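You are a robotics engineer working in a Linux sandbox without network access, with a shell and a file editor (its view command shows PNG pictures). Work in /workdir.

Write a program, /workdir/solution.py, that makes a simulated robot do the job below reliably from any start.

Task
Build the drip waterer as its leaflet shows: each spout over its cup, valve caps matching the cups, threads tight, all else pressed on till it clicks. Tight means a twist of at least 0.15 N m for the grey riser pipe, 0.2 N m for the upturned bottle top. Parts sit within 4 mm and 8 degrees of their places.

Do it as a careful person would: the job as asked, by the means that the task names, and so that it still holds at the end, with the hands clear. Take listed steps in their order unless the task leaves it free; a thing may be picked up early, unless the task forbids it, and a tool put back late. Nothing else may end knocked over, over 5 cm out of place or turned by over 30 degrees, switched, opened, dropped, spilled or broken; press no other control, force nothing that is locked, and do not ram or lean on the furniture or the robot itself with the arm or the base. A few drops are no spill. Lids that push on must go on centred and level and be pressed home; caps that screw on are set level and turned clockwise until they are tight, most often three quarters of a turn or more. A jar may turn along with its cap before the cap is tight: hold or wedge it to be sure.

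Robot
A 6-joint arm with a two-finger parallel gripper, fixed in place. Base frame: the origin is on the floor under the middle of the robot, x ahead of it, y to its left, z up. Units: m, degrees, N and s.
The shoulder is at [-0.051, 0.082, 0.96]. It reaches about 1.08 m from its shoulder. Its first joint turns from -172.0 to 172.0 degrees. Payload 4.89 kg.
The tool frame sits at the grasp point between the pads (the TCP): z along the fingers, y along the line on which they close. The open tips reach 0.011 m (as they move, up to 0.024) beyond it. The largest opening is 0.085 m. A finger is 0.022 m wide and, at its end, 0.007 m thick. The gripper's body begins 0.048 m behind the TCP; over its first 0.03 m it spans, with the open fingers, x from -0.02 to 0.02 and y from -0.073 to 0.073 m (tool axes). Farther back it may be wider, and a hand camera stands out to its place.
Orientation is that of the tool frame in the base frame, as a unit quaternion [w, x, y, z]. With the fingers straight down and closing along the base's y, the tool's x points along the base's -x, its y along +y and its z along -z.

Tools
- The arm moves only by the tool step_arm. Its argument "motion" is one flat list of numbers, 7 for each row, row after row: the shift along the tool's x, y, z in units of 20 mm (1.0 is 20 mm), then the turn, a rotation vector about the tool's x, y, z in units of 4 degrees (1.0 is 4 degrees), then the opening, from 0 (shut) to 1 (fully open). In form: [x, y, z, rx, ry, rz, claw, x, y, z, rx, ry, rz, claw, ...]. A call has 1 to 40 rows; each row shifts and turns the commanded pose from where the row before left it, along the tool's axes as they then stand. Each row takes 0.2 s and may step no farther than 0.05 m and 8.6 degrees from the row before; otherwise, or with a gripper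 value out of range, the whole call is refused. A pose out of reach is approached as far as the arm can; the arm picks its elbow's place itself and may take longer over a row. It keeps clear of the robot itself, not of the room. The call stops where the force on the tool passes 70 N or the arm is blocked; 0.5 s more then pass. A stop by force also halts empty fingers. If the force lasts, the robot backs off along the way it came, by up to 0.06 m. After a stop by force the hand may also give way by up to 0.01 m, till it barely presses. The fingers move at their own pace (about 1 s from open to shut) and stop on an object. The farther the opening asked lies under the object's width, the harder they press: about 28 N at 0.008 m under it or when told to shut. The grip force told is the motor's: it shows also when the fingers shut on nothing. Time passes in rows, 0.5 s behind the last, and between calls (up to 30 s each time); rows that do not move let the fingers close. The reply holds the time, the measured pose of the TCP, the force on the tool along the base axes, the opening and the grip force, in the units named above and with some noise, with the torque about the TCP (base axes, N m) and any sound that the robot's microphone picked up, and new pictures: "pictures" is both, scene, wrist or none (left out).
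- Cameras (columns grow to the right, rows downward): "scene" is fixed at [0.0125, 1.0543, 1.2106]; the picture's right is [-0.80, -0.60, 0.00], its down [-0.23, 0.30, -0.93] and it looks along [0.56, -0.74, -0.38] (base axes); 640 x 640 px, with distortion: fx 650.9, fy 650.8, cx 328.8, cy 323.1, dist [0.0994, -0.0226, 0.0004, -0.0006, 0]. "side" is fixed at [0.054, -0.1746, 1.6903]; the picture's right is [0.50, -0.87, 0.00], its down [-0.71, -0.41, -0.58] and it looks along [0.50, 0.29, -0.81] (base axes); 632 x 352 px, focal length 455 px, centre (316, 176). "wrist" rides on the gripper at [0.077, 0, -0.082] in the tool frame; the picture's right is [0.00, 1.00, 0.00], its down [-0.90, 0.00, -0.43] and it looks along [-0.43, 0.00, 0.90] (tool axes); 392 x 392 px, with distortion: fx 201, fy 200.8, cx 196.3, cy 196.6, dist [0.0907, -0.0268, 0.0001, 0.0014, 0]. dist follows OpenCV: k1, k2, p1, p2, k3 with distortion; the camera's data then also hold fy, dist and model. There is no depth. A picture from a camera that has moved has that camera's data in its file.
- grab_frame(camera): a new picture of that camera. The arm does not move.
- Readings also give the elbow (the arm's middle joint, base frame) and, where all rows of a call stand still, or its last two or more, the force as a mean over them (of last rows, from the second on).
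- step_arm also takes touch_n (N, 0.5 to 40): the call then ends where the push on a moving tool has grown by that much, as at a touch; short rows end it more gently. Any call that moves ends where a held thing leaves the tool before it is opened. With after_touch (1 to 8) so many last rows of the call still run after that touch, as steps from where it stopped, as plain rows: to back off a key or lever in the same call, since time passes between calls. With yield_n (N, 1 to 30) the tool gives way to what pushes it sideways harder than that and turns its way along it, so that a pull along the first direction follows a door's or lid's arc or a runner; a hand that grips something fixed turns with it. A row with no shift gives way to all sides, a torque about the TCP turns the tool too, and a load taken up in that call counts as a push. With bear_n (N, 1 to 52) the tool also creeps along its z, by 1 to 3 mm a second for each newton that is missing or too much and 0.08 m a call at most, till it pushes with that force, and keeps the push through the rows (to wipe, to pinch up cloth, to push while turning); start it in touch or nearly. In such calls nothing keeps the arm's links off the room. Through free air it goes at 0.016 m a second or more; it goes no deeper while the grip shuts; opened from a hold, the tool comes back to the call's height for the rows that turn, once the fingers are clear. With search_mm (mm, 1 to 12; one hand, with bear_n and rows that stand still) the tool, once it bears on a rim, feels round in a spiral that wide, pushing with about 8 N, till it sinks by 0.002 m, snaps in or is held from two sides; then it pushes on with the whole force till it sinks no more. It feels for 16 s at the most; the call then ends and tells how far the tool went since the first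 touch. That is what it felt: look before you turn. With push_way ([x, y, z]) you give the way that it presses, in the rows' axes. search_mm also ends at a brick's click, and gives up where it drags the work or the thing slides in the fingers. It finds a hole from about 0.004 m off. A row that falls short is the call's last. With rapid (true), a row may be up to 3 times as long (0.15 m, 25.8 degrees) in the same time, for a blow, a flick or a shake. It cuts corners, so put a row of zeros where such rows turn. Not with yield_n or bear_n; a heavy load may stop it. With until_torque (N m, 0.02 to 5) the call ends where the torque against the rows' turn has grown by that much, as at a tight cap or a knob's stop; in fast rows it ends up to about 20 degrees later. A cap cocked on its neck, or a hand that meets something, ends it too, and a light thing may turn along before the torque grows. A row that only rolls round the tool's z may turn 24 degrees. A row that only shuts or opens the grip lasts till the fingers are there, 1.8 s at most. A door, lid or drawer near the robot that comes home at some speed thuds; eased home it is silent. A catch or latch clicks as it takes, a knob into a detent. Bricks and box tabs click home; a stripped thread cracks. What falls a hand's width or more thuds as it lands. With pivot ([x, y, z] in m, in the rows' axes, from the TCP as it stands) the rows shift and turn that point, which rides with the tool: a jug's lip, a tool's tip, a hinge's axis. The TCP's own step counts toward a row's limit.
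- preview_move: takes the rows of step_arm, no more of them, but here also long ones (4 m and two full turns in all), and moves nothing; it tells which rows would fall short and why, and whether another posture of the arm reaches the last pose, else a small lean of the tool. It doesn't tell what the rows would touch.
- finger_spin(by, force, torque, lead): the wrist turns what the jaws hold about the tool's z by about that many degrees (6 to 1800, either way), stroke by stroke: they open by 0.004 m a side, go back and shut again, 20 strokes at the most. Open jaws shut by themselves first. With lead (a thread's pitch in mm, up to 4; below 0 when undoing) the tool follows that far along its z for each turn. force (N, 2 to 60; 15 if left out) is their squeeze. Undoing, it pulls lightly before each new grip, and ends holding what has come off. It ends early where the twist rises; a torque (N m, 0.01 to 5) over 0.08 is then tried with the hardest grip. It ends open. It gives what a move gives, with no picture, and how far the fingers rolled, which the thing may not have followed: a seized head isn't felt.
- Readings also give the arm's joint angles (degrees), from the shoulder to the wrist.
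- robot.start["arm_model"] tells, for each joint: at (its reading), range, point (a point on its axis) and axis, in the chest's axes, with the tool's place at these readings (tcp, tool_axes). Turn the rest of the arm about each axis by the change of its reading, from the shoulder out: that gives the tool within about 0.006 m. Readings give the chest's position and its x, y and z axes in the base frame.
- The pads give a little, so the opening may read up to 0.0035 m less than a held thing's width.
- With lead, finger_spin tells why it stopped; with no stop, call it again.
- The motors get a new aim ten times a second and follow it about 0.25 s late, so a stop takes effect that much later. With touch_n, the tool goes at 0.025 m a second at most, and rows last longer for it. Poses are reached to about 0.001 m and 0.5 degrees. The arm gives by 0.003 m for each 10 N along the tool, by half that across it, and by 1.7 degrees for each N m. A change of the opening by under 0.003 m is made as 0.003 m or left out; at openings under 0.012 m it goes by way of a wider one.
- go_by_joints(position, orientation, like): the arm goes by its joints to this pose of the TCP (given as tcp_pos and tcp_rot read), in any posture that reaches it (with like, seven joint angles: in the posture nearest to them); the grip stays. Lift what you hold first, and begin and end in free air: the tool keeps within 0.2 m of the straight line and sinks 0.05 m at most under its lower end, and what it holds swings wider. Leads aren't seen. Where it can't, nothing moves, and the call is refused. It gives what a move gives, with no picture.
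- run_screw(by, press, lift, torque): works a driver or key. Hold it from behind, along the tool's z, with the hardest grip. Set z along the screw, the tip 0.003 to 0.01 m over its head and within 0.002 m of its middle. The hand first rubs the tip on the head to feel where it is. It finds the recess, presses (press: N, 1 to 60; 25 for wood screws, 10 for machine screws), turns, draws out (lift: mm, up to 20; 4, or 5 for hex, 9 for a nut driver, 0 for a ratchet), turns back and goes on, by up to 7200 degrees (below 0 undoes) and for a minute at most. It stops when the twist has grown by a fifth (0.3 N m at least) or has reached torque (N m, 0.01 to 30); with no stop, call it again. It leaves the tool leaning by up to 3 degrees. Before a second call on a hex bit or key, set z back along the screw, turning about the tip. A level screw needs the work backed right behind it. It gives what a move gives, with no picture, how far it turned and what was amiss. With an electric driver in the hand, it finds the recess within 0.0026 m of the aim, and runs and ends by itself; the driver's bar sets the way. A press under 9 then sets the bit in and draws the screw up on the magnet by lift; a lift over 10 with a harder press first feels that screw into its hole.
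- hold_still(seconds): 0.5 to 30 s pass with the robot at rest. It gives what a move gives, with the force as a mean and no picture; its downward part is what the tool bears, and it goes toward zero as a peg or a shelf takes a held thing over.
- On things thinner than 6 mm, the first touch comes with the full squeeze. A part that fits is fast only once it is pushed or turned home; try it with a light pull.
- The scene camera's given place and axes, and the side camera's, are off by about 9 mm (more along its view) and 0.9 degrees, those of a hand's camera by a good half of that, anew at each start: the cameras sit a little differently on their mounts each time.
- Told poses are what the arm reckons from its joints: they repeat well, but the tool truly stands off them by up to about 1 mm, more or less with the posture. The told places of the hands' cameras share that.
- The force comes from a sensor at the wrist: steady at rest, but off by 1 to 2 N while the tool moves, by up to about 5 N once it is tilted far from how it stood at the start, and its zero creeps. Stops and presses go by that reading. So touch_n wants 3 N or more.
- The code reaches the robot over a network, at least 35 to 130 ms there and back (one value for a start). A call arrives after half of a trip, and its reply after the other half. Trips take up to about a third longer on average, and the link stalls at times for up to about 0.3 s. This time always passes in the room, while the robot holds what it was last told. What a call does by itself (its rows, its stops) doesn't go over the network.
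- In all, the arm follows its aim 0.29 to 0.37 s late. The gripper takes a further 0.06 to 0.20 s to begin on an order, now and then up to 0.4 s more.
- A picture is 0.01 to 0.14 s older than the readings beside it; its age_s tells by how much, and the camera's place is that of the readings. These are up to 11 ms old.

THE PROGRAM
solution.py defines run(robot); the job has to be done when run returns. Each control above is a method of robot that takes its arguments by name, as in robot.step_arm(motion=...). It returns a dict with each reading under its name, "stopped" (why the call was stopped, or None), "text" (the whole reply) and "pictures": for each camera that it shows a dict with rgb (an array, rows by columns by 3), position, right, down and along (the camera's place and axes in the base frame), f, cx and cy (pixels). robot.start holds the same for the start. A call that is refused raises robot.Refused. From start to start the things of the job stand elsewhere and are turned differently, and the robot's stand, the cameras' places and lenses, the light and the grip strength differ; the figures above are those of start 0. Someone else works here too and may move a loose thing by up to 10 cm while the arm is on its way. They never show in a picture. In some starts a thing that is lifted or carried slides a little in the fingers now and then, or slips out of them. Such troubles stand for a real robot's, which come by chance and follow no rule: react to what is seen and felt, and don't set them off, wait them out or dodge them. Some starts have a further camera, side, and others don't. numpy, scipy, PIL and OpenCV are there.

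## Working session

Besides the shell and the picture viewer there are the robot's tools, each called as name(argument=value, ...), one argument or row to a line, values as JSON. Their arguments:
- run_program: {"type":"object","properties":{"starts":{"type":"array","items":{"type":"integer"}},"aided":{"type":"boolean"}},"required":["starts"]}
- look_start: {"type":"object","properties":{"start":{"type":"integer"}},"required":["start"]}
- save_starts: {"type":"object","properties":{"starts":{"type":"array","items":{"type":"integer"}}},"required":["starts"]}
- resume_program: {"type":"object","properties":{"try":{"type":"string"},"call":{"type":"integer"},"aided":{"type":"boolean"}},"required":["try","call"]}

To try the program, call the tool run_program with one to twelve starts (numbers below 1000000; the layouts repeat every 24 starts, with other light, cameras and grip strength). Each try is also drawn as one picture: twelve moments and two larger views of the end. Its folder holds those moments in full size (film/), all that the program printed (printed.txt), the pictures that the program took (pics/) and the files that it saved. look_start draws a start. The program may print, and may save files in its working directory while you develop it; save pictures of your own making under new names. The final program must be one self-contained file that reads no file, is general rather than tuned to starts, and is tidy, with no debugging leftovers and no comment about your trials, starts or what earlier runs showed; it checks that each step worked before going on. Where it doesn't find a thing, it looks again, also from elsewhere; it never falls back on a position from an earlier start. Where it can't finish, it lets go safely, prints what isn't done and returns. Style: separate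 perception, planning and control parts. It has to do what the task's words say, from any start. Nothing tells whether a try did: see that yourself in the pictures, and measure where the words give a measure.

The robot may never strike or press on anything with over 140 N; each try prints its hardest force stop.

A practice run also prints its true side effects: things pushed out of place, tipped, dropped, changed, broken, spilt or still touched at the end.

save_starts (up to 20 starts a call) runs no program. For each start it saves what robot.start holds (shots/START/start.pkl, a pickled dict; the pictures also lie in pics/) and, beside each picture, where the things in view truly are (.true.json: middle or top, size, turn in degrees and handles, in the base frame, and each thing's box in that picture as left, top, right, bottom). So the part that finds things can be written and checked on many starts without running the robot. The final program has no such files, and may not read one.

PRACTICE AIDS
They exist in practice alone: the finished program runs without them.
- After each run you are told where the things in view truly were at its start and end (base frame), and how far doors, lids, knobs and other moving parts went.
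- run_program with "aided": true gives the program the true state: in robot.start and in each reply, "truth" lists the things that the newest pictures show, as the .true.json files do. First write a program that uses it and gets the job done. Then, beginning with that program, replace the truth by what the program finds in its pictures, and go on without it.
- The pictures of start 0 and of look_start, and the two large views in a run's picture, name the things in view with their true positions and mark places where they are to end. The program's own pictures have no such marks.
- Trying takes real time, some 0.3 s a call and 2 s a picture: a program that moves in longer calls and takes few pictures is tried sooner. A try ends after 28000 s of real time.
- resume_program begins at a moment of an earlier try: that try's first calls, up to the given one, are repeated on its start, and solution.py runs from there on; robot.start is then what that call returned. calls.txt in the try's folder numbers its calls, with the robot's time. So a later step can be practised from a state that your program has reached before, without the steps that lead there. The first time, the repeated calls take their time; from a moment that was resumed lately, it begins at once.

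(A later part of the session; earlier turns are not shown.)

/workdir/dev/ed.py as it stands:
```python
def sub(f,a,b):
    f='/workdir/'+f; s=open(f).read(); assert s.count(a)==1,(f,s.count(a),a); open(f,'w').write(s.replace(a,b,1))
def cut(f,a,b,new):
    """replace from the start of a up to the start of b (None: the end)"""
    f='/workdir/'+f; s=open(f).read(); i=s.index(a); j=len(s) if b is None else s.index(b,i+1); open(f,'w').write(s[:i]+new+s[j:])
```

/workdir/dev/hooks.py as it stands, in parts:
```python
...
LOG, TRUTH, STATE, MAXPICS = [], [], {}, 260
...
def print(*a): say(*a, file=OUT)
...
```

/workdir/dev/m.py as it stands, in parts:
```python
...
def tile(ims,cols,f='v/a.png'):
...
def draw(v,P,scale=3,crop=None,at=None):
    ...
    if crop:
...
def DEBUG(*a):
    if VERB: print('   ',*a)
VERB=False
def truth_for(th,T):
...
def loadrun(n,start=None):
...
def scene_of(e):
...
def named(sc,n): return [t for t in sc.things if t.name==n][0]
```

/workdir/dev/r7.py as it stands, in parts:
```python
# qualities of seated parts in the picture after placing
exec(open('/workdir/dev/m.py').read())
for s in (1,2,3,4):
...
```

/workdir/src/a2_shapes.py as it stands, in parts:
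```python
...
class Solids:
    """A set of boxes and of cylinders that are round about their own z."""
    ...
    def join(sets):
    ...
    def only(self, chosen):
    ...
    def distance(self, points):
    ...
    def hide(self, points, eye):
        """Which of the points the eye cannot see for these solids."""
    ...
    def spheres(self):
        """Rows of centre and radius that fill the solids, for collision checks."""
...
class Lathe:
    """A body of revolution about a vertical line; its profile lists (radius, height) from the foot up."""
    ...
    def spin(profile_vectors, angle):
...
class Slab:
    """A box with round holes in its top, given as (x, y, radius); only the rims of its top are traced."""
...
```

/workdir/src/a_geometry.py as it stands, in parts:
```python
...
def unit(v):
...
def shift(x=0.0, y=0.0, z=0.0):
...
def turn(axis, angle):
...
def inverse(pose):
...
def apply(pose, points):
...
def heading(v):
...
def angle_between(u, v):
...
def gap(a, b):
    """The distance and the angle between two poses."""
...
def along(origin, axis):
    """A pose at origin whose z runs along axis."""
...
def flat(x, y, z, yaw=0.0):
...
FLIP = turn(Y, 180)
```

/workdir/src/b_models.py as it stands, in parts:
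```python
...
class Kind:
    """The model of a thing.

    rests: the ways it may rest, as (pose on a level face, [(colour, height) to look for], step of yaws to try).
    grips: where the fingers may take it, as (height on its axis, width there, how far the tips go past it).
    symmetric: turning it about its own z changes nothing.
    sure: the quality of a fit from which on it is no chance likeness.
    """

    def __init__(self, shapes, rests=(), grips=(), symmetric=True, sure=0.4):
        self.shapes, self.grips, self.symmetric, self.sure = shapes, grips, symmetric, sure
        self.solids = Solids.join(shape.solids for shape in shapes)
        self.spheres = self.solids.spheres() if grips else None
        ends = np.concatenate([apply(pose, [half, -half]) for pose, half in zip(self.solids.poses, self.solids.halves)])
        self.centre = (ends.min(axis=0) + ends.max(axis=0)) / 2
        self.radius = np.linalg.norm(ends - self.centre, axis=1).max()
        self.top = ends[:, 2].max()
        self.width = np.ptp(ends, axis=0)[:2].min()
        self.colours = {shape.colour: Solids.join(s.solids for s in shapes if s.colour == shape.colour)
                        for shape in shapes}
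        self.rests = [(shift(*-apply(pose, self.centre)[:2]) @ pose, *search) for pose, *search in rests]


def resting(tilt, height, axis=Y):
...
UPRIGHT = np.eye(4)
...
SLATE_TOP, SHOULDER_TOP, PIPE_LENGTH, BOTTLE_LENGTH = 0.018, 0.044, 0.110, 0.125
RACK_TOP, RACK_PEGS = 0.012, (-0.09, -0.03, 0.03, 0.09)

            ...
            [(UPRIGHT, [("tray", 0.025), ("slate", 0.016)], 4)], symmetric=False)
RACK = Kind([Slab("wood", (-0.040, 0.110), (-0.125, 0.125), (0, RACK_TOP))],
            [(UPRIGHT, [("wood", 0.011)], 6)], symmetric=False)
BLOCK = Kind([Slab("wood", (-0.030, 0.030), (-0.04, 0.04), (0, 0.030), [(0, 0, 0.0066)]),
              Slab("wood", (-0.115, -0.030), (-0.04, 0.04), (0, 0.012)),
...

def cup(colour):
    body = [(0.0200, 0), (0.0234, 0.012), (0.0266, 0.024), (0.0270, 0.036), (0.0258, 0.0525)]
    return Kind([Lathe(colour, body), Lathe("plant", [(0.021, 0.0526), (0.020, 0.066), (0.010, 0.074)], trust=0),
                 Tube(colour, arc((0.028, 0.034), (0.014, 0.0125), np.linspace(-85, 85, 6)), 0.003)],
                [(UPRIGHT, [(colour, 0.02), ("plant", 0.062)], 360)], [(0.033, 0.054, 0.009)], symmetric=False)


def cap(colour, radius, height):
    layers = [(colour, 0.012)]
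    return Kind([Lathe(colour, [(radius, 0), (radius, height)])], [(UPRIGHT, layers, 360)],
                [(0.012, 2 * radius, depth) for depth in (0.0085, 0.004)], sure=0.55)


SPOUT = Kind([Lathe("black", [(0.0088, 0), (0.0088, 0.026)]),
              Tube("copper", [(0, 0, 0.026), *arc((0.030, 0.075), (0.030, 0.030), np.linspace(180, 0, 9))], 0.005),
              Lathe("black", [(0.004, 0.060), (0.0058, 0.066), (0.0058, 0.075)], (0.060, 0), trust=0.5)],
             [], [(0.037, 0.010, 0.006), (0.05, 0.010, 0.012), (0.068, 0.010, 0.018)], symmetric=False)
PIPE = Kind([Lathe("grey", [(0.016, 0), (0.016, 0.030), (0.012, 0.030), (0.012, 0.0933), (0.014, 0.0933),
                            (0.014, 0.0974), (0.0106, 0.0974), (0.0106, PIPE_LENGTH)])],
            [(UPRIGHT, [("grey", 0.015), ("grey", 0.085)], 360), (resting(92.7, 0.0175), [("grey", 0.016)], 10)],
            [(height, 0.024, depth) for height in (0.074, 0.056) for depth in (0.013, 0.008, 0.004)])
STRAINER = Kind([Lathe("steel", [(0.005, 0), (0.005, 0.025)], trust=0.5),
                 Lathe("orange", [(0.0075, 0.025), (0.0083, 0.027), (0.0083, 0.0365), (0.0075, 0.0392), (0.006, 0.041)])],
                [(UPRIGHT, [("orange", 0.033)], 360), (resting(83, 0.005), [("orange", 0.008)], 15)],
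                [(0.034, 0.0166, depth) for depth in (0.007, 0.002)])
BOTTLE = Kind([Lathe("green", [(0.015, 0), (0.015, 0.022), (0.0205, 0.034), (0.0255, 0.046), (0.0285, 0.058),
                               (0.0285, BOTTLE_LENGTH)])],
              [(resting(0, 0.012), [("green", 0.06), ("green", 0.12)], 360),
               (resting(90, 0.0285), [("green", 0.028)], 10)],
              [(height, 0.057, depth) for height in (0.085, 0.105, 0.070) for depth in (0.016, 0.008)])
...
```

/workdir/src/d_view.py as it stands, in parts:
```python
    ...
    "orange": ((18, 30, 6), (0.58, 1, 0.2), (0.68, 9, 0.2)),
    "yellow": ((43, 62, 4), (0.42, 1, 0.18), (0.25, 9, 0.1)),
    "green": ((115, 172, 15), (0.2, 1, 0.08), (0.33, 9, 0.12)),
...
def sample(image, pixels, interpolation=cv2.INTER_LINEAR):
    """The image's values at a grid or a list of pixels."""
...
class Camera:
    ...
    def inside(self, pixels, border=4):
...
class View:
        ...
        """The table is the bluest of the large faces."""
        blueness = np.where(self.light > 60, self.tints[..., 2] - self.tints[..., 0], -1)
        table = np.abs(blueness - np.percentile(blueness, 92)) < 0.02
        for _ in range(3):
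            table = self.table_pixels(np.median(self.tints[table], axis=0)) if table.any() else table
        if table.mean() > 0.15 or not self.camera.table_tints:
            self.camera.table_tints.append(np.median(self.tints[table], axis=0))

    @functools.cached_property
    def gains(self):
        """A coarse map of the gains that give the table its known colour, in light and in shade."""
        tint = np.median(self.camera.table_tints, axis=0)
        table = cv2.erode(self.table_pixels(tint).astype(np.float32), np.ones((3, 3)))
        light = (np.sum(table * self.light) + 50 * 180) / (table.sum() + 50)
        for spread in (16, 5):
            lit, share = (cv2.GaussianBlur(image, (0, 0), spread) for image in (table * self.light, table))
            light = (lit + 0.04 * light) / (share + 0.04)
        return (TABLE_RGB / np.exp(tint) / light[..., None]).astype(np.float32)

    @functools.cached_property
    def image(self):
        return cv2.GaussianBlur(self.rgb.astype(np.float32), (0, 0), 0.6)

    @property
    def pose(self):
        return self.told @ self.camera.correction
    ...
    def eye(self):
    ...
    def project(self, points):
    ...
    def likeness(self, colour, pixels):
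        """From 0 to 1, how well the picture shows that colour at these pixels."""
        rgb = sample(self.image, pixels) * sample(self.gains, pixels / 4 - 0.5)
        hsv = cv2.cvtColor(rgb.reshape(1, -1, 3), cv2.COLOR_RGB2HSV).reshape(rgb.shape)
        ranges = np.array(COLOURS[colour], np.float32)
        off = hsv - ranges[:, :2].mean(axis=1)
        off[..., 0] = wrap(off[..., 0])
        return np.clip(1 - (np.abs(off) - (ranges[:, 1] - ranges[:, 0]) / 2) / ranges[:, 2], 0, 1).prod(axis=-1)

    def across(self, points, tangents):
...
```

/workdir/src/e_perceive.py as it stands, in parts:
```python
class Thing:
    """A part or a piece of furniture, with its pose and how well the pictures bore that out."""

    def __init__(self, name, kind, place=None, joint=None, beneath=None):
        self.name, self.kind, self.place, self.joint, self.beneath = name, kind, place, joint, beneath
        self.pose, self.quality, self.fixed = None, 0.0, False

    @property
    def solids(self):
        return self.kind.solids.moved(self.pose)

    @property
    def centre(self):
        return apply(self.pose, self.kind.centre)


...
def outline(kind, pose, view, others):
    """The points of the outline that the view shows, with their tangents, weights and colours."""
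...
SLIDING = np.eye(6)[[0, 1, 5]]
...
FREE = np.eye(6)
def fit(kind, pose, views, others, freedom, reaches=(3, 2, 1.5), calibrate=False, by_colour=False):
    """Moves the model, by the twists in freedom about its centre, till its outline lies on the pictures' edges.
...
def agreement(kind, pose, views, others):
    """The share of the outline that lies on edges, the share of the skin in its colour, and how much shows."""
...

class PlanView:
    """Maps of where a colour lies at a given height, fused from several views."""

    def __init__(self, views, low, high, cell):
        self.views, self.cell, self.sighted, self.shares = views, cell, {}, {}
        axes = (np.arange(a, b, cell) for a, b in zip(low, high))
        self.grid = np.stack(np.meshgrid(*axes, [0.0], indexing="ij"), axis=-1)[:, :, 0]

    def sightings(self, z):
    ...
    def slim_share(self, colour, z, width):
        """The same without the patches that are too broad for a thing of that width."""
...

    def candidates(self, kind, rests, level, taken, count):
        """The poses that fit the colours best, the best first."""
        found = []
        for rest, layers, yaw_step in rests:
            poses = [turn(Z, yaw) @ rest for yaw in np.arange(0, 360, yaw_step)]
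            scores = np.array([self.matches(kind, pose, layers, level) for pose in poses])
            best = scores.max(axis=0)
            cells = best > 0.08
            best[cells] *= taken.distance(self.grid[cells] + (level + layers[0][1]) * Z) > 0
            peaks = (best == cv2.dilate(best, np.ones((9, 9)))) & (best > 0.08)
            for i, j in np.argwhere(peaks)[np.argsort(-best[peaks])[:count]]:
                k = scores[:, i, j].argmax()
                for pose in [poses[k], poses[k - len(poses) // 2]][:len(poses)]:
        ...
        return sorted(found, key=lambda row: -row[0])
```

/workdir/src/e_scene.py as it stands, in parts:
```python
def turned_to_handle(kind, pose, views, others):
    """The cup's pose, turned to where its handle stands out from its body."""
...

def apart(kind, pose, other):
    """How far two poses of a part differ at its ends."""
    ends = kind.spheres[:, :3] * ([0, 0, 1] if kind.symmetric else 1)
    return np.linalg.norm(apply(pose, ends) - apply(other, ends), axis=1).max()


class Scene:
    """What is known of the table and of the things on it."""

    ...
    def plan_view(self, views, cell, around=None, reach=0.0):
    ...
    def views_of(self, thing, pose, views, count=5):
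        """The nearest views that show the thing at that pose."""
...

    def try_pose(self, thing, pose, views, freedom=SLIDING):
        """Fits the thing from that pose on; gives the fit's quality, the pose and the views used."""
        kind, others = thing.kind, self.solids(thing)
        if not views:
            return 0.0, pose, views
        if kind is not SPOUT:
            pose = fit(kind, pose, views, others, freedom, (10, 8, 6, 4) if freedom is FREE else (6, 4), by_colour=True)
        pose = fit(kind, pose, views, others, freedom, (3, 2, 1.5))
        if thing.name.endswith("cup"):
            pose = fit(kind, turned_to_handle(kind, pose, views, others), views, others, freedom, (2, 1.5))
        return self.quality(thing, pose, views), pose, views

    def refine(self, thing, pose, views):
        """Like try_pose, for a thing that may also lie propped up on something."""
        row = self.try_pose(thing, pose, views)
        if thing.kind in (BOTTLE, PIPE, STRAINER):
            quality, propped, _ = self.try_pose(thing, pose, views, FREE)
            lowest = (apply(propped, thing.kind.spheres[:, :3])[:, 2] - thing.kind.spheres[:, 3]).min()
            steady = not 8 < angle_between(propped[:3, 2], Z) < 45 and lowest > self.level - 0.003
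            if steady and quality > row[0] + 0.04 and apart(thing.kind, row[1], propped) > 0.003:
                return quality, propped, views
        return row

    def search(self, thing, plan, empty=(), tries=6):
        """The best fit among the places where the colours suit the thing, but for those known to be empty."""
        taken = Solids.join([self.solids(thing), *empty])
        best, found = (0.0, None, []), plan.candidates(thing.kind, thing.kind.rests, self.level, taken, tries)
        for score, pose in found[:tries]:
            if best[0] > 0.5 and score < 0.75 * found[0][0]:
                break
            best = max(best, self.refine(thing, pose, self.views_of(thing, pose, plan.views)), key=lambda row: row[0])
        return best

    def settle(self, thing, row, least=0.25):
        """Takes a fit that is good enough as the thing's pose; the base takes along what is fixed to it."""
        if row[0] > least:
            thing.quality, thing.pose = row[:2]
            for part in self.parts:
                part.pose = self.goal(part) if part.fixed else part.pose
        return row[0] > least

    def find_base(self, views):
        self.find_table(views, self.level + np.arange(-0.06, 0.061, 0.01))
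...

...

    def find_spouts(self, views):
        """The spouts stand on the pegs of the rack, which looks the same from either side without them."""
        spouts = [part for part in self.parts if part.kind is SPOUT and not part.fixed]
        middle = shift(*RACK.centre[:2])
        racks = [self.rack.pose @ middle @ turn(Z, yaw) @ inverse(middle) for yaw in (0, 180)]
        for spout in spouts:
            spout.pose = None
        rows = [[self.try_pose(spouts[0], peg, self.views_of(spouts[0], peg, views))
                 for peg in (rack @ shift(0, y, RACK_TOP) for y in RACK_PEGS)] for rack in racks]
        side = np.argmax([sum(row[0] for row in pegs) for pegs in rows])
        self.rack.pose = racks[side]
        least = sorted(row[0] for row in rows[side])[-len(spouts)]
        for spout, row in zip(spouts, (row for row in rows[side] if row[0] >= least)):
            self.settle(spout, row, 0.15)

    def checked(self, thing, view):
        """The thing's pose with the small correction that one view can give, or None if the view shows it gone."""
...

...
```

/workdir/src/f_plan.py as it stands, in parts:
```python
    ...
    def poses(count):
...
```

```bash
cd /workdir; for s in 29 32 35 38; do echo $s; grep "DROPPED\|^[a-z].*: " runs/022_start$s/debug.txt | sed 's/DROPPED //; s/from \[[^]]*\]//; s/^ *[0-9]*s //' | cut -c1-110; done
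```

```text
29
#70 red cup 0.02 0.0  ([0.475, 0.035, 0.742], 90, 103.0) []
#102 red valve cap 0.06 0.004  ([0.538, 0.349, 0.73], 0, 179.0) []
#140 red cup's spout 0.06 0.002  ([0.822, -0.114, 0.787], 1, 176.0) ['thud']
#171 yellow cup 0.0 0.012  ([0.468, 0.552, 0.742], 90, -148.0) []
#202 yellow valve cap 0.0 0.012  ([0.493, 0.476, 0.73], 0, -159.0) []
#240 blue cup's spout 0.06 0.002  ([0.822, -0.114, 0.787], 1, 176.0) []
#271 blue valve cap 0.0 0.012  ([0.528, 0.417, 0.73], 0, 46.0) []
#309 drain cap 0.02 0.004  ([0.54, 0.212, 0.73], 0, -61.0) []
#347 blue cup 0.06 0.0  ([0.41, 0.429, 0.742], 90, 83.0) ['thud']
white valve cap: the fingers met something
#393 strainer 0.0 0.0  ([0.635, 0.636, 0.728], 83, 111.0) []
#425 lid 0.02 0.004  None []
#456 white cup 0.0 0.012  ([0.467, 0.297, 0.757], 0, 62.0) []
32
#70 red cup 0.02 0.004  ([0.45, 0.205, 0.742], 90, 124.0) []
#102 red valve cap 0.02 0.004  ([0.901, 0.226, 0.73], 0, 46.0) []
#140 red cup's spout 0.02 0.002  ([0.944, -0.111, 0.787], 1, 170.0) []
yellow cup: it is no longer where it was
#185 yellow valve cap 0.06 0.004  ([0.528, 0.12, 0.731], 86, -6.0) []
#232 blue cup's spout 0.06 0.002  ([0.88, -0.104, 0.787], 2, 177.0) []
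#263 blue valve cap 0.0 0.004  ([0.5, 0.389, 0.73], 0, 135.0) []
#301 drain cap 0.02 0.0  ([0.589, 0.44, 0.73], 0, 95.0) []
#338 blue cup 0.0 0.012  ([0.499, -0.061, 0.757], 0, -93.0) []
#370 white valve cap 0.02 0.0  ([0.575, 0.251, 0.73], 0, 98.0) []
#408 strainer 0.02 0.012  ([0.573, 0.455, 0.728], 83, -54.0) []
#439 lid 0.0 0.0  None []
#471 white cup 0.06 0.004  ([0.541, 0.599, 0.742], 90, 101.0) []
35
#69 red cup 0.0 0.012  ([0.427, -0.15, 0.744], 90, -139.0) []
red valve cap: the fingers did not get hold of it
#116 red cup's spout 0.0 0.002  ([0.634, -0.123, 0.787], 1, 178.0) []
#148 yellow cup 0.02 0.012  ([0.376, 0.242, 0.742], 90, 136.0) []
#180 yellow valve cap 0.06 0.0  ([0.917, -0.097, 0.011], 86, 46.0) ['thud']
#218 blue cup's spout 0.0 0.002  ([0.514, -0.119, 0.787], 1, 178.0) []
#249 blue valve cap 0.0 0.012  ([0.754, 0.169, 0.73], 0, 162.0) []
#287 drain cap 0.02 0.012  ([0.791, 0.076, 0.73], 0, 75.0) []
#324 blue cup 0.0 0.0  ([0.453, 0.095, 0.757], 0, -90.0) []
#356 white valve cap 0.06 0.0  ([0.456, 0.029, 0.73], 0, -67.0) []
#394 strainer 0.06 0.012  ([0.354, 0.485, 0.728], 83, -121.0) []
#426 lid 0.06 0.0  None ['thud']
#458 white cup 0.02 0.004  ([0.456, 0.374, 0.742], 90, -116.0) []
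38
#70 red cup 0.02 0.004  ([0.561, 0.207, 0.745], 90, 97.0) []
red valve cap: the fingers met something
#116 red cup's spout 0.0 0.002  ([0.819, -0.107, 0.787], 1, -162.0) []
#148 yellow cup 0.02 0.012  ([4.135, 8.181, -60.029], 150, -89.0) []
#179 yellow valve cap 0.0 0.012  ([0.828, 0.151, 0.73], 0, 84.0) []
#216 blue cup's spout 0.0 0.002  ([0.705, -0.144, 0.787], 1, -162.0) []
#248 blue valve cap 0.06 0.012  ([0.84, 0.552, 0.01], 180, 77.0) ['thud', 'thud']
drain cap: the fingers met something
#309 blue cup 0.0 0.012  ([0.571, -0.021, 0.742], 90, 155.0) []
#350 white valve cap 0.02 0.012  ([0.569, 0.258, 0.731], 90, 128.0) []
#388 strainer 0.02 0.012  ([0.553, 0.531, 0.728], 83, 57.0) []
#420 lid 0.06 0.0  None ['thud']
#452 white cup 0.06 0.0  ([0.493, 0.358, 0.75], 90, -175.0) []
```

```bash
cd /workdir; python - <<'E'
exec(open('/workdir/dev/m.py').read())
ims=[]
for s,c,at in ((32,185,[0.528,0.12,0.731]),(38,350,[0.569,0.258,0.731])):
    cam,L=loadrun(22,s); i=[e['call'] for e in L].index(c)
    for e in L[i+1:i+6]: ims.append(draw(e['view'],np.zeros((0,3)),6,110,at))
tile(ims,5)
E
```

```text
(no output)
```

View /workdir/v/a.png

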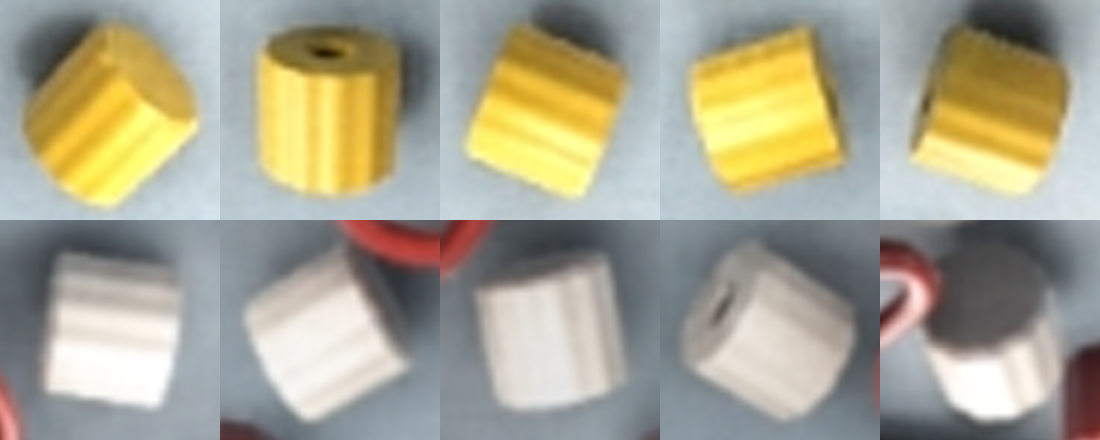

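```bash
cd /workdir; python - <<'E'
exec(open('/workdir/dev/m.py').read())
ims=[]
for s,cs in ((29,(140,240,425,347)),(32,(140,232,439,471)),(35,(116,218,426,69)),(38,(116,216,420,452))):
    cam,L=loadrun(22,s)
    for c in cs:
        i=[e['call'] for e in L].index(c); v=L[i]['view']; im=v.rgb[20:250,81:311,::-1]; im=cv2.resize(im,(300,300),interpolation=cv2.INTER_CUBIC); cv2.putText(im,'%d #%d'%(s,c),(4,14),0,0.5,(0,0,255),1); ims.append(im)
tile(ims,4)
E
```

```text
(no output)
```

View /workdir/v/a.png

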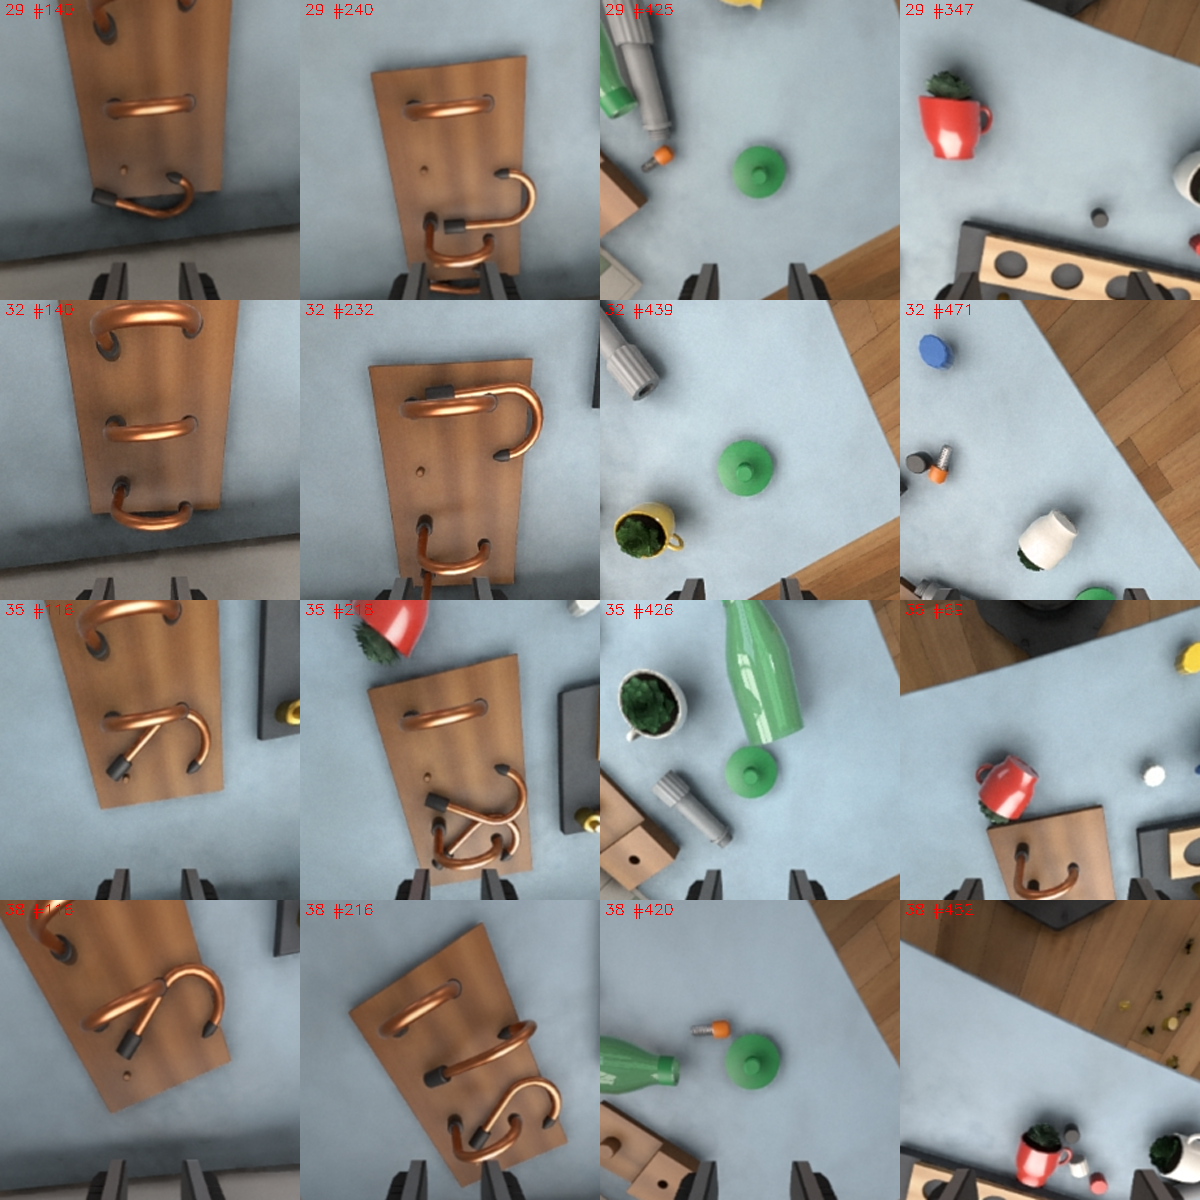

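```bash
cd /workdir; python - <<'E'
exec(open('/workdir/dev/m.py').read())
ims=[]
for r,s,c in ((22,29,140),(22,35,218),(21,7,359),(21,9,407)):
    cam,L=loadrun(r,s); v=[e for e in L if e['call']==c][0]['view']
    res=np.linalg.norm(v.rgb.astype(np.float32)-cv2.medianBlur(np.ascontiguousarray(v.rgb),27),axis=2)/(cv2.medianBlur(np.ascontiguousarray(v.rgb),27).astype(np.float32).mean(axis=2)+20)
    px=np.stack(np.meshgrid(np.arange(392),np.arange(392)),-1).astype(np.float32)
    cop=v.likeness('copper',px); blk=v.likeness('black',px)
    m=np.clip(cv2.GaussianBlur(res*cop,(0,0),1.5)/0.25,0,1)
    ims+= [v.rgb[:300,:,::-1], (np.dstack([blk*np.clip(cv2.GaussianBlur(res,(0,0),1.5)/0.25,0,1),m,m])*255).astype(np.uint8)[:300]]
tile(ims,4)
cam,L=loadrun(21,7); e=[e for e in L if e['call']==190][0]; v=e['view']; p=named(scene_of(e),'yellow valve cap'); px=v.project(apply(p.pose,[[0,0,.021]])); print(sample(v.image,px), sample(v.gains,px/4)*255, agreement(p.kind,p.pose,[v],Solids()))
E
```

```text
[[254.8455 254.3994 173.884 ]] [[0.8551 0.8845 0.9571]] (np.float64(0.7032675990739183), np.float32(0.038115736), np.float64(38.0))
```

View /workdir/v/a.png

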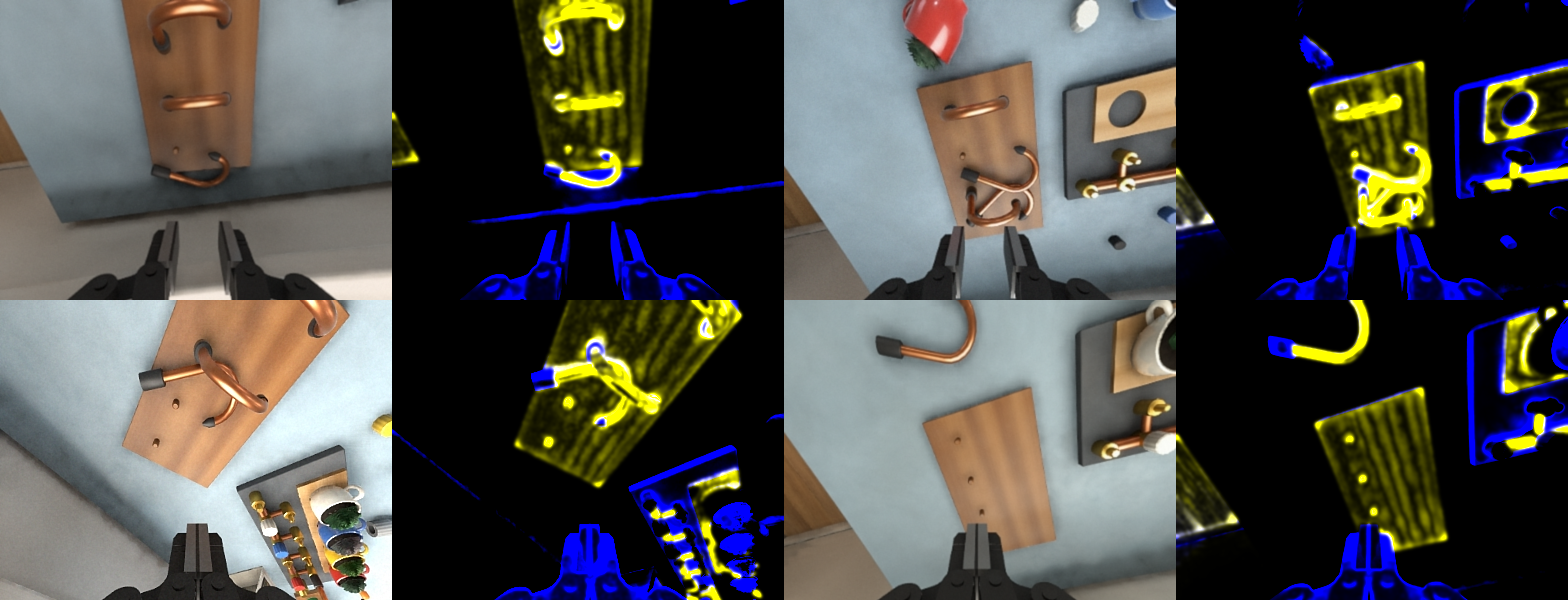

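```bash
cd /workdir; cat > /tmp/e3.py <<'E'
exec(open('/workdir/dev/ed.py').read())
sub('src/d_view.py','"yellow": ((43, 62, 4), (0.42, 1, 0.18), (0.25, 9, 0.1))','"yellow": ((43, 68, 4), (0.27, 1, 0.1), (0.25, 9, 0.1))')
sub('src/d_view.py','''    @property
    def pose(self):
        return self.told''','''    @functools.cached_property
    def slender(self):
        """From 0 to 1, how much each pixel stands out from its surroundings, as a thin bar does."""
        around = cv2.medianBlur(np.ascontiguousarray(self.rgb), 27).astype(np.float32)
        contrast = np.linalg.norm(self.rgb - around, axis=2) / (around.mean(axis=2) + 20)
        return np.clip(cv2.GaussianBlur(contrast, (0, 0), 1.5) / 0.18 - 0.4, 0, 1)

    @property
    def pose(self):
        return self.told''')
sub('src/d_view.py','''        return np.clip(1 - (np.abs(off) - (ranges[:, 1] - ranges[:, 0]) / 2) / ranges[:, 2], 0, 1).prod(axis=-1)
''','''        alike = np.clip(1 - (np.abs(off) - (ranges[:, 1] - ranges[:, 0]) / 2) / ranges[:, 2], 0, 1).prod(axis=-1)
        return alike * sample(self.slender, pixels) if colour == "copper" else alike
''')
# models
sub('src/b_models.py','''    rests: the ways it may rest, as (pose on a level face, [(colour, height) to look for], step of yaws to try).
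''','''    rests: the ways it may rest, as (pose on a level face, [(colour, height) to look for], step of yaws to try);
    those without colours are only reckoned with once it has fallen.
''')
sub('src/b_models.py','''[(UPRIGHT, [(colour, 0.02), ("plant", 0.062)], 360)], [(0.033, 0.054, 0.009)], symmetric=False)''',
'''[(UPRIGHT, [(colour, 0.02), ("plant", 0.062)], 360), (resting(90, 0.027), [], 0)],
                [(0.033, 0.054, 0.009)], symmetric=False)''')
cut('src/b_models.py','def cap(','SPOUT = Kind','''def cap(colour, radius, height):
    return Kind([Lathe(colour, [(radius, 0), (radius, height)])],
                [(UPRIGHT, [(colour, 0.012)], 360), (resting(90, radius), [], 0)],
                [(0.012, 2 * radius, depth) for depth in (0.0085, 0.004)], sure=0.55)


''')
sub('src/b_models.py','''             [], [(0.037, 0.010, 0.006), (0.05, 0.010, 0.012), (0.068, 0.010, 0.018)], symmetric=False)''',
'''             [(resting(side, 0.008, X), [], 0) for side in (92, -92)],
             [(0.037, 0.010, 0.006), (0.05, 0.010, 0.012), (0.068, 0.010, 0.018), (0.016, 0.0176, 0.005)], symmetric=False)''')
sub('src/b_models.py','''RACK = Kind([Slab("wood", (-0.040, 0.110), (-0.125, 0.125), (0, RACK_TOP))],''','''RACK = Kind([Slab("wood", (-0.040, 0.110), (-0.125, 0.125), (0, RACK_TOP)),
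             *(Lathe("wood", [(0.003, RACK_TOP), (0.003, RACK_TOP + PEG_LENGTH)], (0, y)) for y in RACK_PEGS)],''')
sub('src/b_models.py','RACK_TOP, RACK_PEGS = 0.012, (-0.09, -0.03, 0.03, 0.09)','RACK_TOP, PEG_LENGTH, RACK_PEGS = 0.012, 0.012, (-0.09, -0.03, 0.03, 0.09)')
sub('src/e_perceive.py','''        for rest, layers, yaw_step in rests:
''','''        for rest, layers, yaw_step in (row for row in kind.rests if row[1]):
''')
sub('src/e_perceive.py','def candidates(self, kind, rests, level, taken, count):\n        """The poses that fit the colours best, the best first."""','def candidates(self, kind, level, taken, count):\n        """The scores and the resting poses that fit the colours best, the best first."""')
open('/workdir/src/e_perceive.py','a').write('''
    def volumes(self, kind, level, taken):
        """For each colour of the model, how surely it fills the cells over the table that are not taken."""
        layers = []
        for z in level + np.arange(0, 0.13, self.cell):
            shares = np.array([self.slim_share(colour, z, kind.width) for colour in kind.colours]) ** 2
            cells = shares.max(axis=0) > 0.1
            near = taken.only(np.abs(taken.poses[:, 2, 3] - z) < taken.halves.max(axis=1) + 0.005)
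            shares[:, cells] *= near.distance(self.grid[cells] + z * Z) > 0.002
            layers.append(shares)
            self.shares.clear()
        return np.stack(layers, axis=-1)

    def tumbled(self, kind, level, taken, count):
        """The same for any attitude and height: the best of many random guesses, each improved step by step."""
        volumes, origin = self.volumes(kind, level, taken), self.grid[0, 0] + level * Z
        clouds = [shape.solids.spheres()[:, :3] - kind.centre for shape in kind.shapes]
        clouds = [cloud[::len(cloud) // 16 + 1] for cloud in clouds]
        points, sizes = np.concatenate(clouds), [len(cloud) for cloud in clouds]
        colours = np.repeat([list(kind.colours).index(shape.colour) for shape in kind.shapes], sizes)
        weights = np.repeat(np.array(sizes) ** -0.5, sizes)
        random = np.random.default_rng(0)

        def scores(turns, centres):
            cells = np.rint((points @ turns.transpose(0, 2, 1) + centres[:, None] - origin) / self.cell).astype(int)
            within = np.clip(cells, 0, np.array(volumes.shape[1:]) - 1)
            values = volumes[(colours, *within.transpose(2, 0, 1))] * (cells == within).all(axis=2) - (cells[..., 2] < 0)
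            return values @ weights / weights.sum()

        def jitter(number, spread):
            return Rotation.from_rotvec(random.normal(0, 1, (number, 3)) * spread).as_matrix()

        main, number = np.bincount(colours).argmax(), 30000
        odds = volumes[main].ravel().astype(float) ** 3 + 1e-12
        anchors = np.unravel_index(random.choice(len(odds), number, p=odds / odds.sum()), volumes.shape[1:])
        rests = np.array([rest[:3, :3] for rest, _, _ in kind.rests])
        turns = jitter(number, 9 * Z) @ jitter(number, random.choice([0.1, 0.1, 2], (number, 1))) @ random.choice(rests, number)
        arms = np.einsum("nij,nj->ni", turns, random.choice(points[colours == main], number))
        centres = origin + np.transpose(anchors) * self.cell - arms
        best = np.argsort(-scores(turns, centres))[:300]
        for spread in np.geomspace(1, 0.15, 10):
            turns, centres = np.repeat(turns[best], 24, axis=0), np.repeat(centres[best], 24, axis=0)
            spreads = spread * (np.arange(len(turns)) % 24 > 0)[:, None]
            turns, centres = jitter(len(turns), 0.15 * spreads) @ turns, centres + random.normal(0, 0.004, centres.shape) * spreads
            values = scores(turns, centres)
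            best = values.reshape(-1, 24).argmax(axis=1) + np.arange(0, len(turns), 24)
        found = []
        for i in best[np.argsort(-values[best])]:
            pose = np.eye(4)
            pose[:3] = np.c_[turns[i], centres[i] - turns[i] @ kind.centre]
            if len(found) < count and values[i] > 0.1 and all(apart(kind, pose, other) > 0.02 for _, other in found):
                found.append((values[i], pose))
        return found
''')
cut('src/e_scene.py','def apart(','class Scene','')
sub('src/e_perceive.py','class PlanView:','''def apart(kind, pose, other):
    """How far two poses of a part differ at its ends."""
    ends = np.r_[[(0, 0, 0), kind.top * Z], kind.spheres[:, :3] * ([0, 0, 1] if kind.symmetric else 1)]
    return np.linalg.norm(apply(pose, ends) - apply(other, ends), axis=1).max()


class PlanView:''')
sub('src/e_scene.py','class Scene:','''def hole_down(kind, pose, views, others):
    """The cap's pose, turned over if its dark hole shows at the wrong end."""
    def darkness(end):
        total, count = 0.02, 0.1
        spots = apply(end, Lathe.spin(np.repeat([[0.0012, 0], [0.0078, 0]], 8, axis=0), np.arange(16) * np.pi / 4))
        for view in views:
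            facing, pixels = -end[:3, 2] @ unit(view.eye - end[:3, 3]), view.project(spots)
            hidden = Solids.join([others, view.hand]).hide(spots + 0.003 * unit(view.eye - spots), view.eye)
            if facing > 0.2 and view.camera.inside(pixels).all() and not hidden.any():
                middle, ring = np.median(sample(view.image, pixels).mean(axis=1).reshape(2, 8), axis=1)
                total, count = total + facing * (1 - middle / (ring + 1)), count + facing
        return total / count

    DEBUG("ends", round(darkness(pose), 2), round(darkness(pose @ shift(z=kind.top) @ FLIP), 2))
    return max(pose, pose @ shift(z=kind.top) @ FLIP, key=darkness)


class Scene:''')
cut('src/e_scene.py','    def try_pose(','    def find_base(','''    def try_pose(self, thing, pose, views, freedom=SLIDING):
        """Fits the thing from that pose on; gives the fit's quality, the pose and the views used."""
        kind, others = thing.kind, self.solids(thing)
        if not views:
            return 0.0, pose, views
        if kind is not SPOUT:
            reaches = (10, 8, 6, 4) if freedom is FREE or thing.joint is None else (6, 4)
            pose = fit(kind, pose, views, others, freedom, reaches, by_colour=True)
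        pose = fit(kind, pose, views, others, freedom, (4, 3, 2, 1.5) if kind is SPOUT else (3, 2, 1.5))
        if thing.name.endswith("cup"):
            pose = fit(kind, turned_to_handle(kind, pose, views, others), views, others, freedom, (2, 1.5))
        return self.quality(thing, pose, views), pose, views

    def attitudes(self, cap, pose):
        """The ways in which a cap could rest there, for it looks much alike in all of them."""
        x, y, z = apply(pose, cap.kind.centre)
        level = self.level if z < self.level + 0.017 else z - cap.kind.centre[2]
        (upright, _, _), (lying, _, _) = cap.kind.rests
        return [flat(x, y, level) @ upright, *(flat(x, y, level, yaw) @ lying for yaw in range(0, 180, 30))]

    def refine(self, thing, pose, views, fallen=False):
        """Like try_pose, for a thing that may also lie propped up on something, or anyhow if it may have fallen."""
        kind, is_cap = thing.kind, thing.name.endswith("cap")
        starts = self.attitudes(thing, pose) if is_cap and fallen else [pose]
        row = max((self.try_pose(thing, start, views) for start in starts), key=lambda row: row[0])
        at_rest = any(abs(row[1][2, 2] - rest[2, 2]) < 1e-6 for rest in (UPRIGHT, *(rest for rest, _, _ in kind.rests)))
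        if kind.grips and (fallen or kind in (BOTTLE, PIPE, STRAINER)):
            quality, propped, _ = self.try_pose(thing, row[1] if is_cap else pose, views, FREE)
            lowest = (apply(propped, kind.spheres[:, :3])[:, 2] - kind.spheres[:, 3]).min()
            margin = 0.1 if 8 < angle_between(propped[:3, 2], Z) < 45 else 0.04
            clearly = quality > row[0] + margin and apart(kind, row[1], propped) > 0.003
            if lowest > self.level - 0.003 and (clearly or not at_rest):
                row = quality, propped, views
        return (row[0], hole_down(kind, row[1], views, self.solids(thing)), views) if is_cap and fallen else row

    def search(self, thing, plan, empty=(), tries=6, fallen=False):
        """The best fit among the places where the colours suit the thing, but for those known to be empty."""
        taken = Solids.join([self.solids(thing), *empty])
        best = 0.0, None, []
        for method in (plan.candidates, plan.tumbled)[:1 + fallen]:
            found = method(thing.kind, self.level, taken, tries)
            for score, pose in found[:tries]:
                if best[0] > thing.kind.sure + 0.1 and score < 0.75 * found[0][0]:
                    break
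                row = self.refine(thing, pose, self.views_of(thing, pose, plan.views), fallen)
                DEBUG("  tried", method.__name__, round(score, 2), round(row[0], 2), row[1][:3, 2:].T.round(3).tolist()) if STATE.get("verbose") else 0
                best = max(best, row, key=lambda row: row[0])
        return best

    def is_on_rack(self, part):
        return part.kind is SPOUT and not part.fixed and part.pose is not None and self.rack.pose is not None \\
            and any(apart(SPOUT, part.pose, along(peg[:3, 3], Z) @ turn(Z, heading(part.pose[:3, 0]))) < 0.008
                    for peg in pegs_of(self.rack.pose))

    def settle(self, thing, row, least=0.25):
        """Takes a fit that is good enough as the thing's pose; the base and the rack take their parts along."""
        quality, pose = row[:2]
        if quality <= least:
            return False
        if thing is self.rack and thing.pose is not None:
            pose = min(pose, pose @ RACK_TURNED, key=lambda option: gap(option, thing.pose)[1])
        for part in self.parts:
            if thing is self.base and part.fixed or thing is self.rack and self.is_on_rack(part):
                part.pose = pose @ inverse(thing.pose) @ part.pose
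        thing.quality, thing.pose = quality, pose
        return True

''')
cut('src/e_scene.py','    def find_spouts(','    def checked(','''    def find_spouts(self, views):
        """The spouts stand on the pegs of the rack, which looks much the same from either side without them."""
        spouts = [part for part in self.parts if part.kind is SPOUT]
        racks = [self.rack.pose, self.rack.pose @ RACK_TURNED]
        self.rack.pose = None
        rows = [[self.try_pose(spouts[0], peg, self.views_of(spouts[0], peg, views)) for peg in pegs_of(rack)]
                for rack in racks]
        side = np.argmax([sum(row[0] for row in pegs) for pegs in rows])
        self.rack.pose = racks[side]
        for spout, row in zip(spouts, rows[side]):
            self.settle(spout, row, 0.15)

''')
sub('src/b_models.py','BLOCK = Kind','''RACK_TURNED = flat(2 * RACK.centre[0], 0, 0, 180)
BLOCK = Kind''')
sub('src/b_models.py','def cup(colour):','''def pegs_of(rack):
    return [rack @ shift(0, y, RACK_TOP) for y in RACK_PEGS]


def cup(colour):''')
sub('dev/m.py','VERB=False','VERB=False; STATE={}')
E
python /tmp/e3.py; cat > dev/t1.py <<'E'
exec(open('/workdir/dev/m.py').read())
import re
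VERB='v' in sys.argv; STATE['verbose']=VERB
ims=[]
key=sys.argv[1]
for s in (29,32,35,38):
    cam,L=loadrun(22,s); calls=[e['call'] for e in L]
    for l in open('/workdir/runs/022_start%d/debug.txt'%s):
        m=re.search(r'#(\d+) DROPPED (.*?) 0\.\d+ .* from \[(.*?)\] (.*)',l)
        if not m or not m[2].endswith(key): continue
        i=calls.index(int(m[1])); sc=scene_of(L[i]); p=named(sc,m[2]); V=[e['view'] for e in L[i:i+4]]
        at=np.array(m[3].split(),float)
        if key!='spout' and 'None' not in m[4]: at=np.array(eval(m[4].split(')')[0]+')')[0])
        if at[2]<0.7: continue
        t0=time.time(); q,P,vs=sc.search(p,sc.plan_view(V,0.003,at,0.15),fallen=True)
        print(s,m[1],m[2],round(q,2),None if P is None else (apply(P,p.kind.centre).round(4),round(angle_between(P[:3,2],Z))),m[4][:45],'%.1fs'%(time.time()-t0))
        if P is not None:
            v=V[2]; ims.append(draw(v,apply(P,outline(p.kind,P,v,sc.solids(p))[0]),5 if key=='cap' else 2,150 if key=='spout' else 110,apply(P,p.kind.centre)))
tile(ims,4 if key=='spout' else 6)
E
python dev/t1.py spout
```

```text
29 140 red cup's spout 0.61 (array([ 0.9089, -0.1244,  0.7435]), 106) ([0.822, -0.114, 0.787], 1, 176.0) ['thud'] 1.3s
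29 240 blue cup's spout 0.68 (array([ 0.8078, -0.0719,  0.7394]), 94) ([0.822, -0.114, 0.787], 1, 176.0) [] 1.3s
32 140 red cup's spout 0.34 (array([ 0.804 , -0.0128,  0.8288]), 99) ([0.944, -0.111, 0.787], 1, 170.0) [] 0.9s
32 232 blue cup's spout 0.59 (array([ 0.7825, -0.0549,  0.74  ]), 94) ([0.88, -0.104, 0.787], 2, 177.0) [] 1.1s
35 116 red cup's spout 0.65 (array([ 0.6763, -0.1077,  0.7392]), 92) ([0.634, -0.123, 0.787], 1, 178.0) [] 0.9s
35 218 blue cup's spout 0.63 (array([ 0.6007, -0.0959,  0.7413]), 88) ([0.514, -0.119, 0.787], 1, 178.0) [] 1.3s
38 116 red cup's spout 0.62 (array([ 0.8382, -0.06  ,  0.7392]), 93) ([0.819, -0.107, 0.787], 1, -162.0) [] 0.9s
38 216 blue cup's spout 0.58 (array([ 0.8352, -0.0621,  0.7403]), 91) ([0.705, -0.144, 0.787], 1, -162.0) [] 1.1s
```

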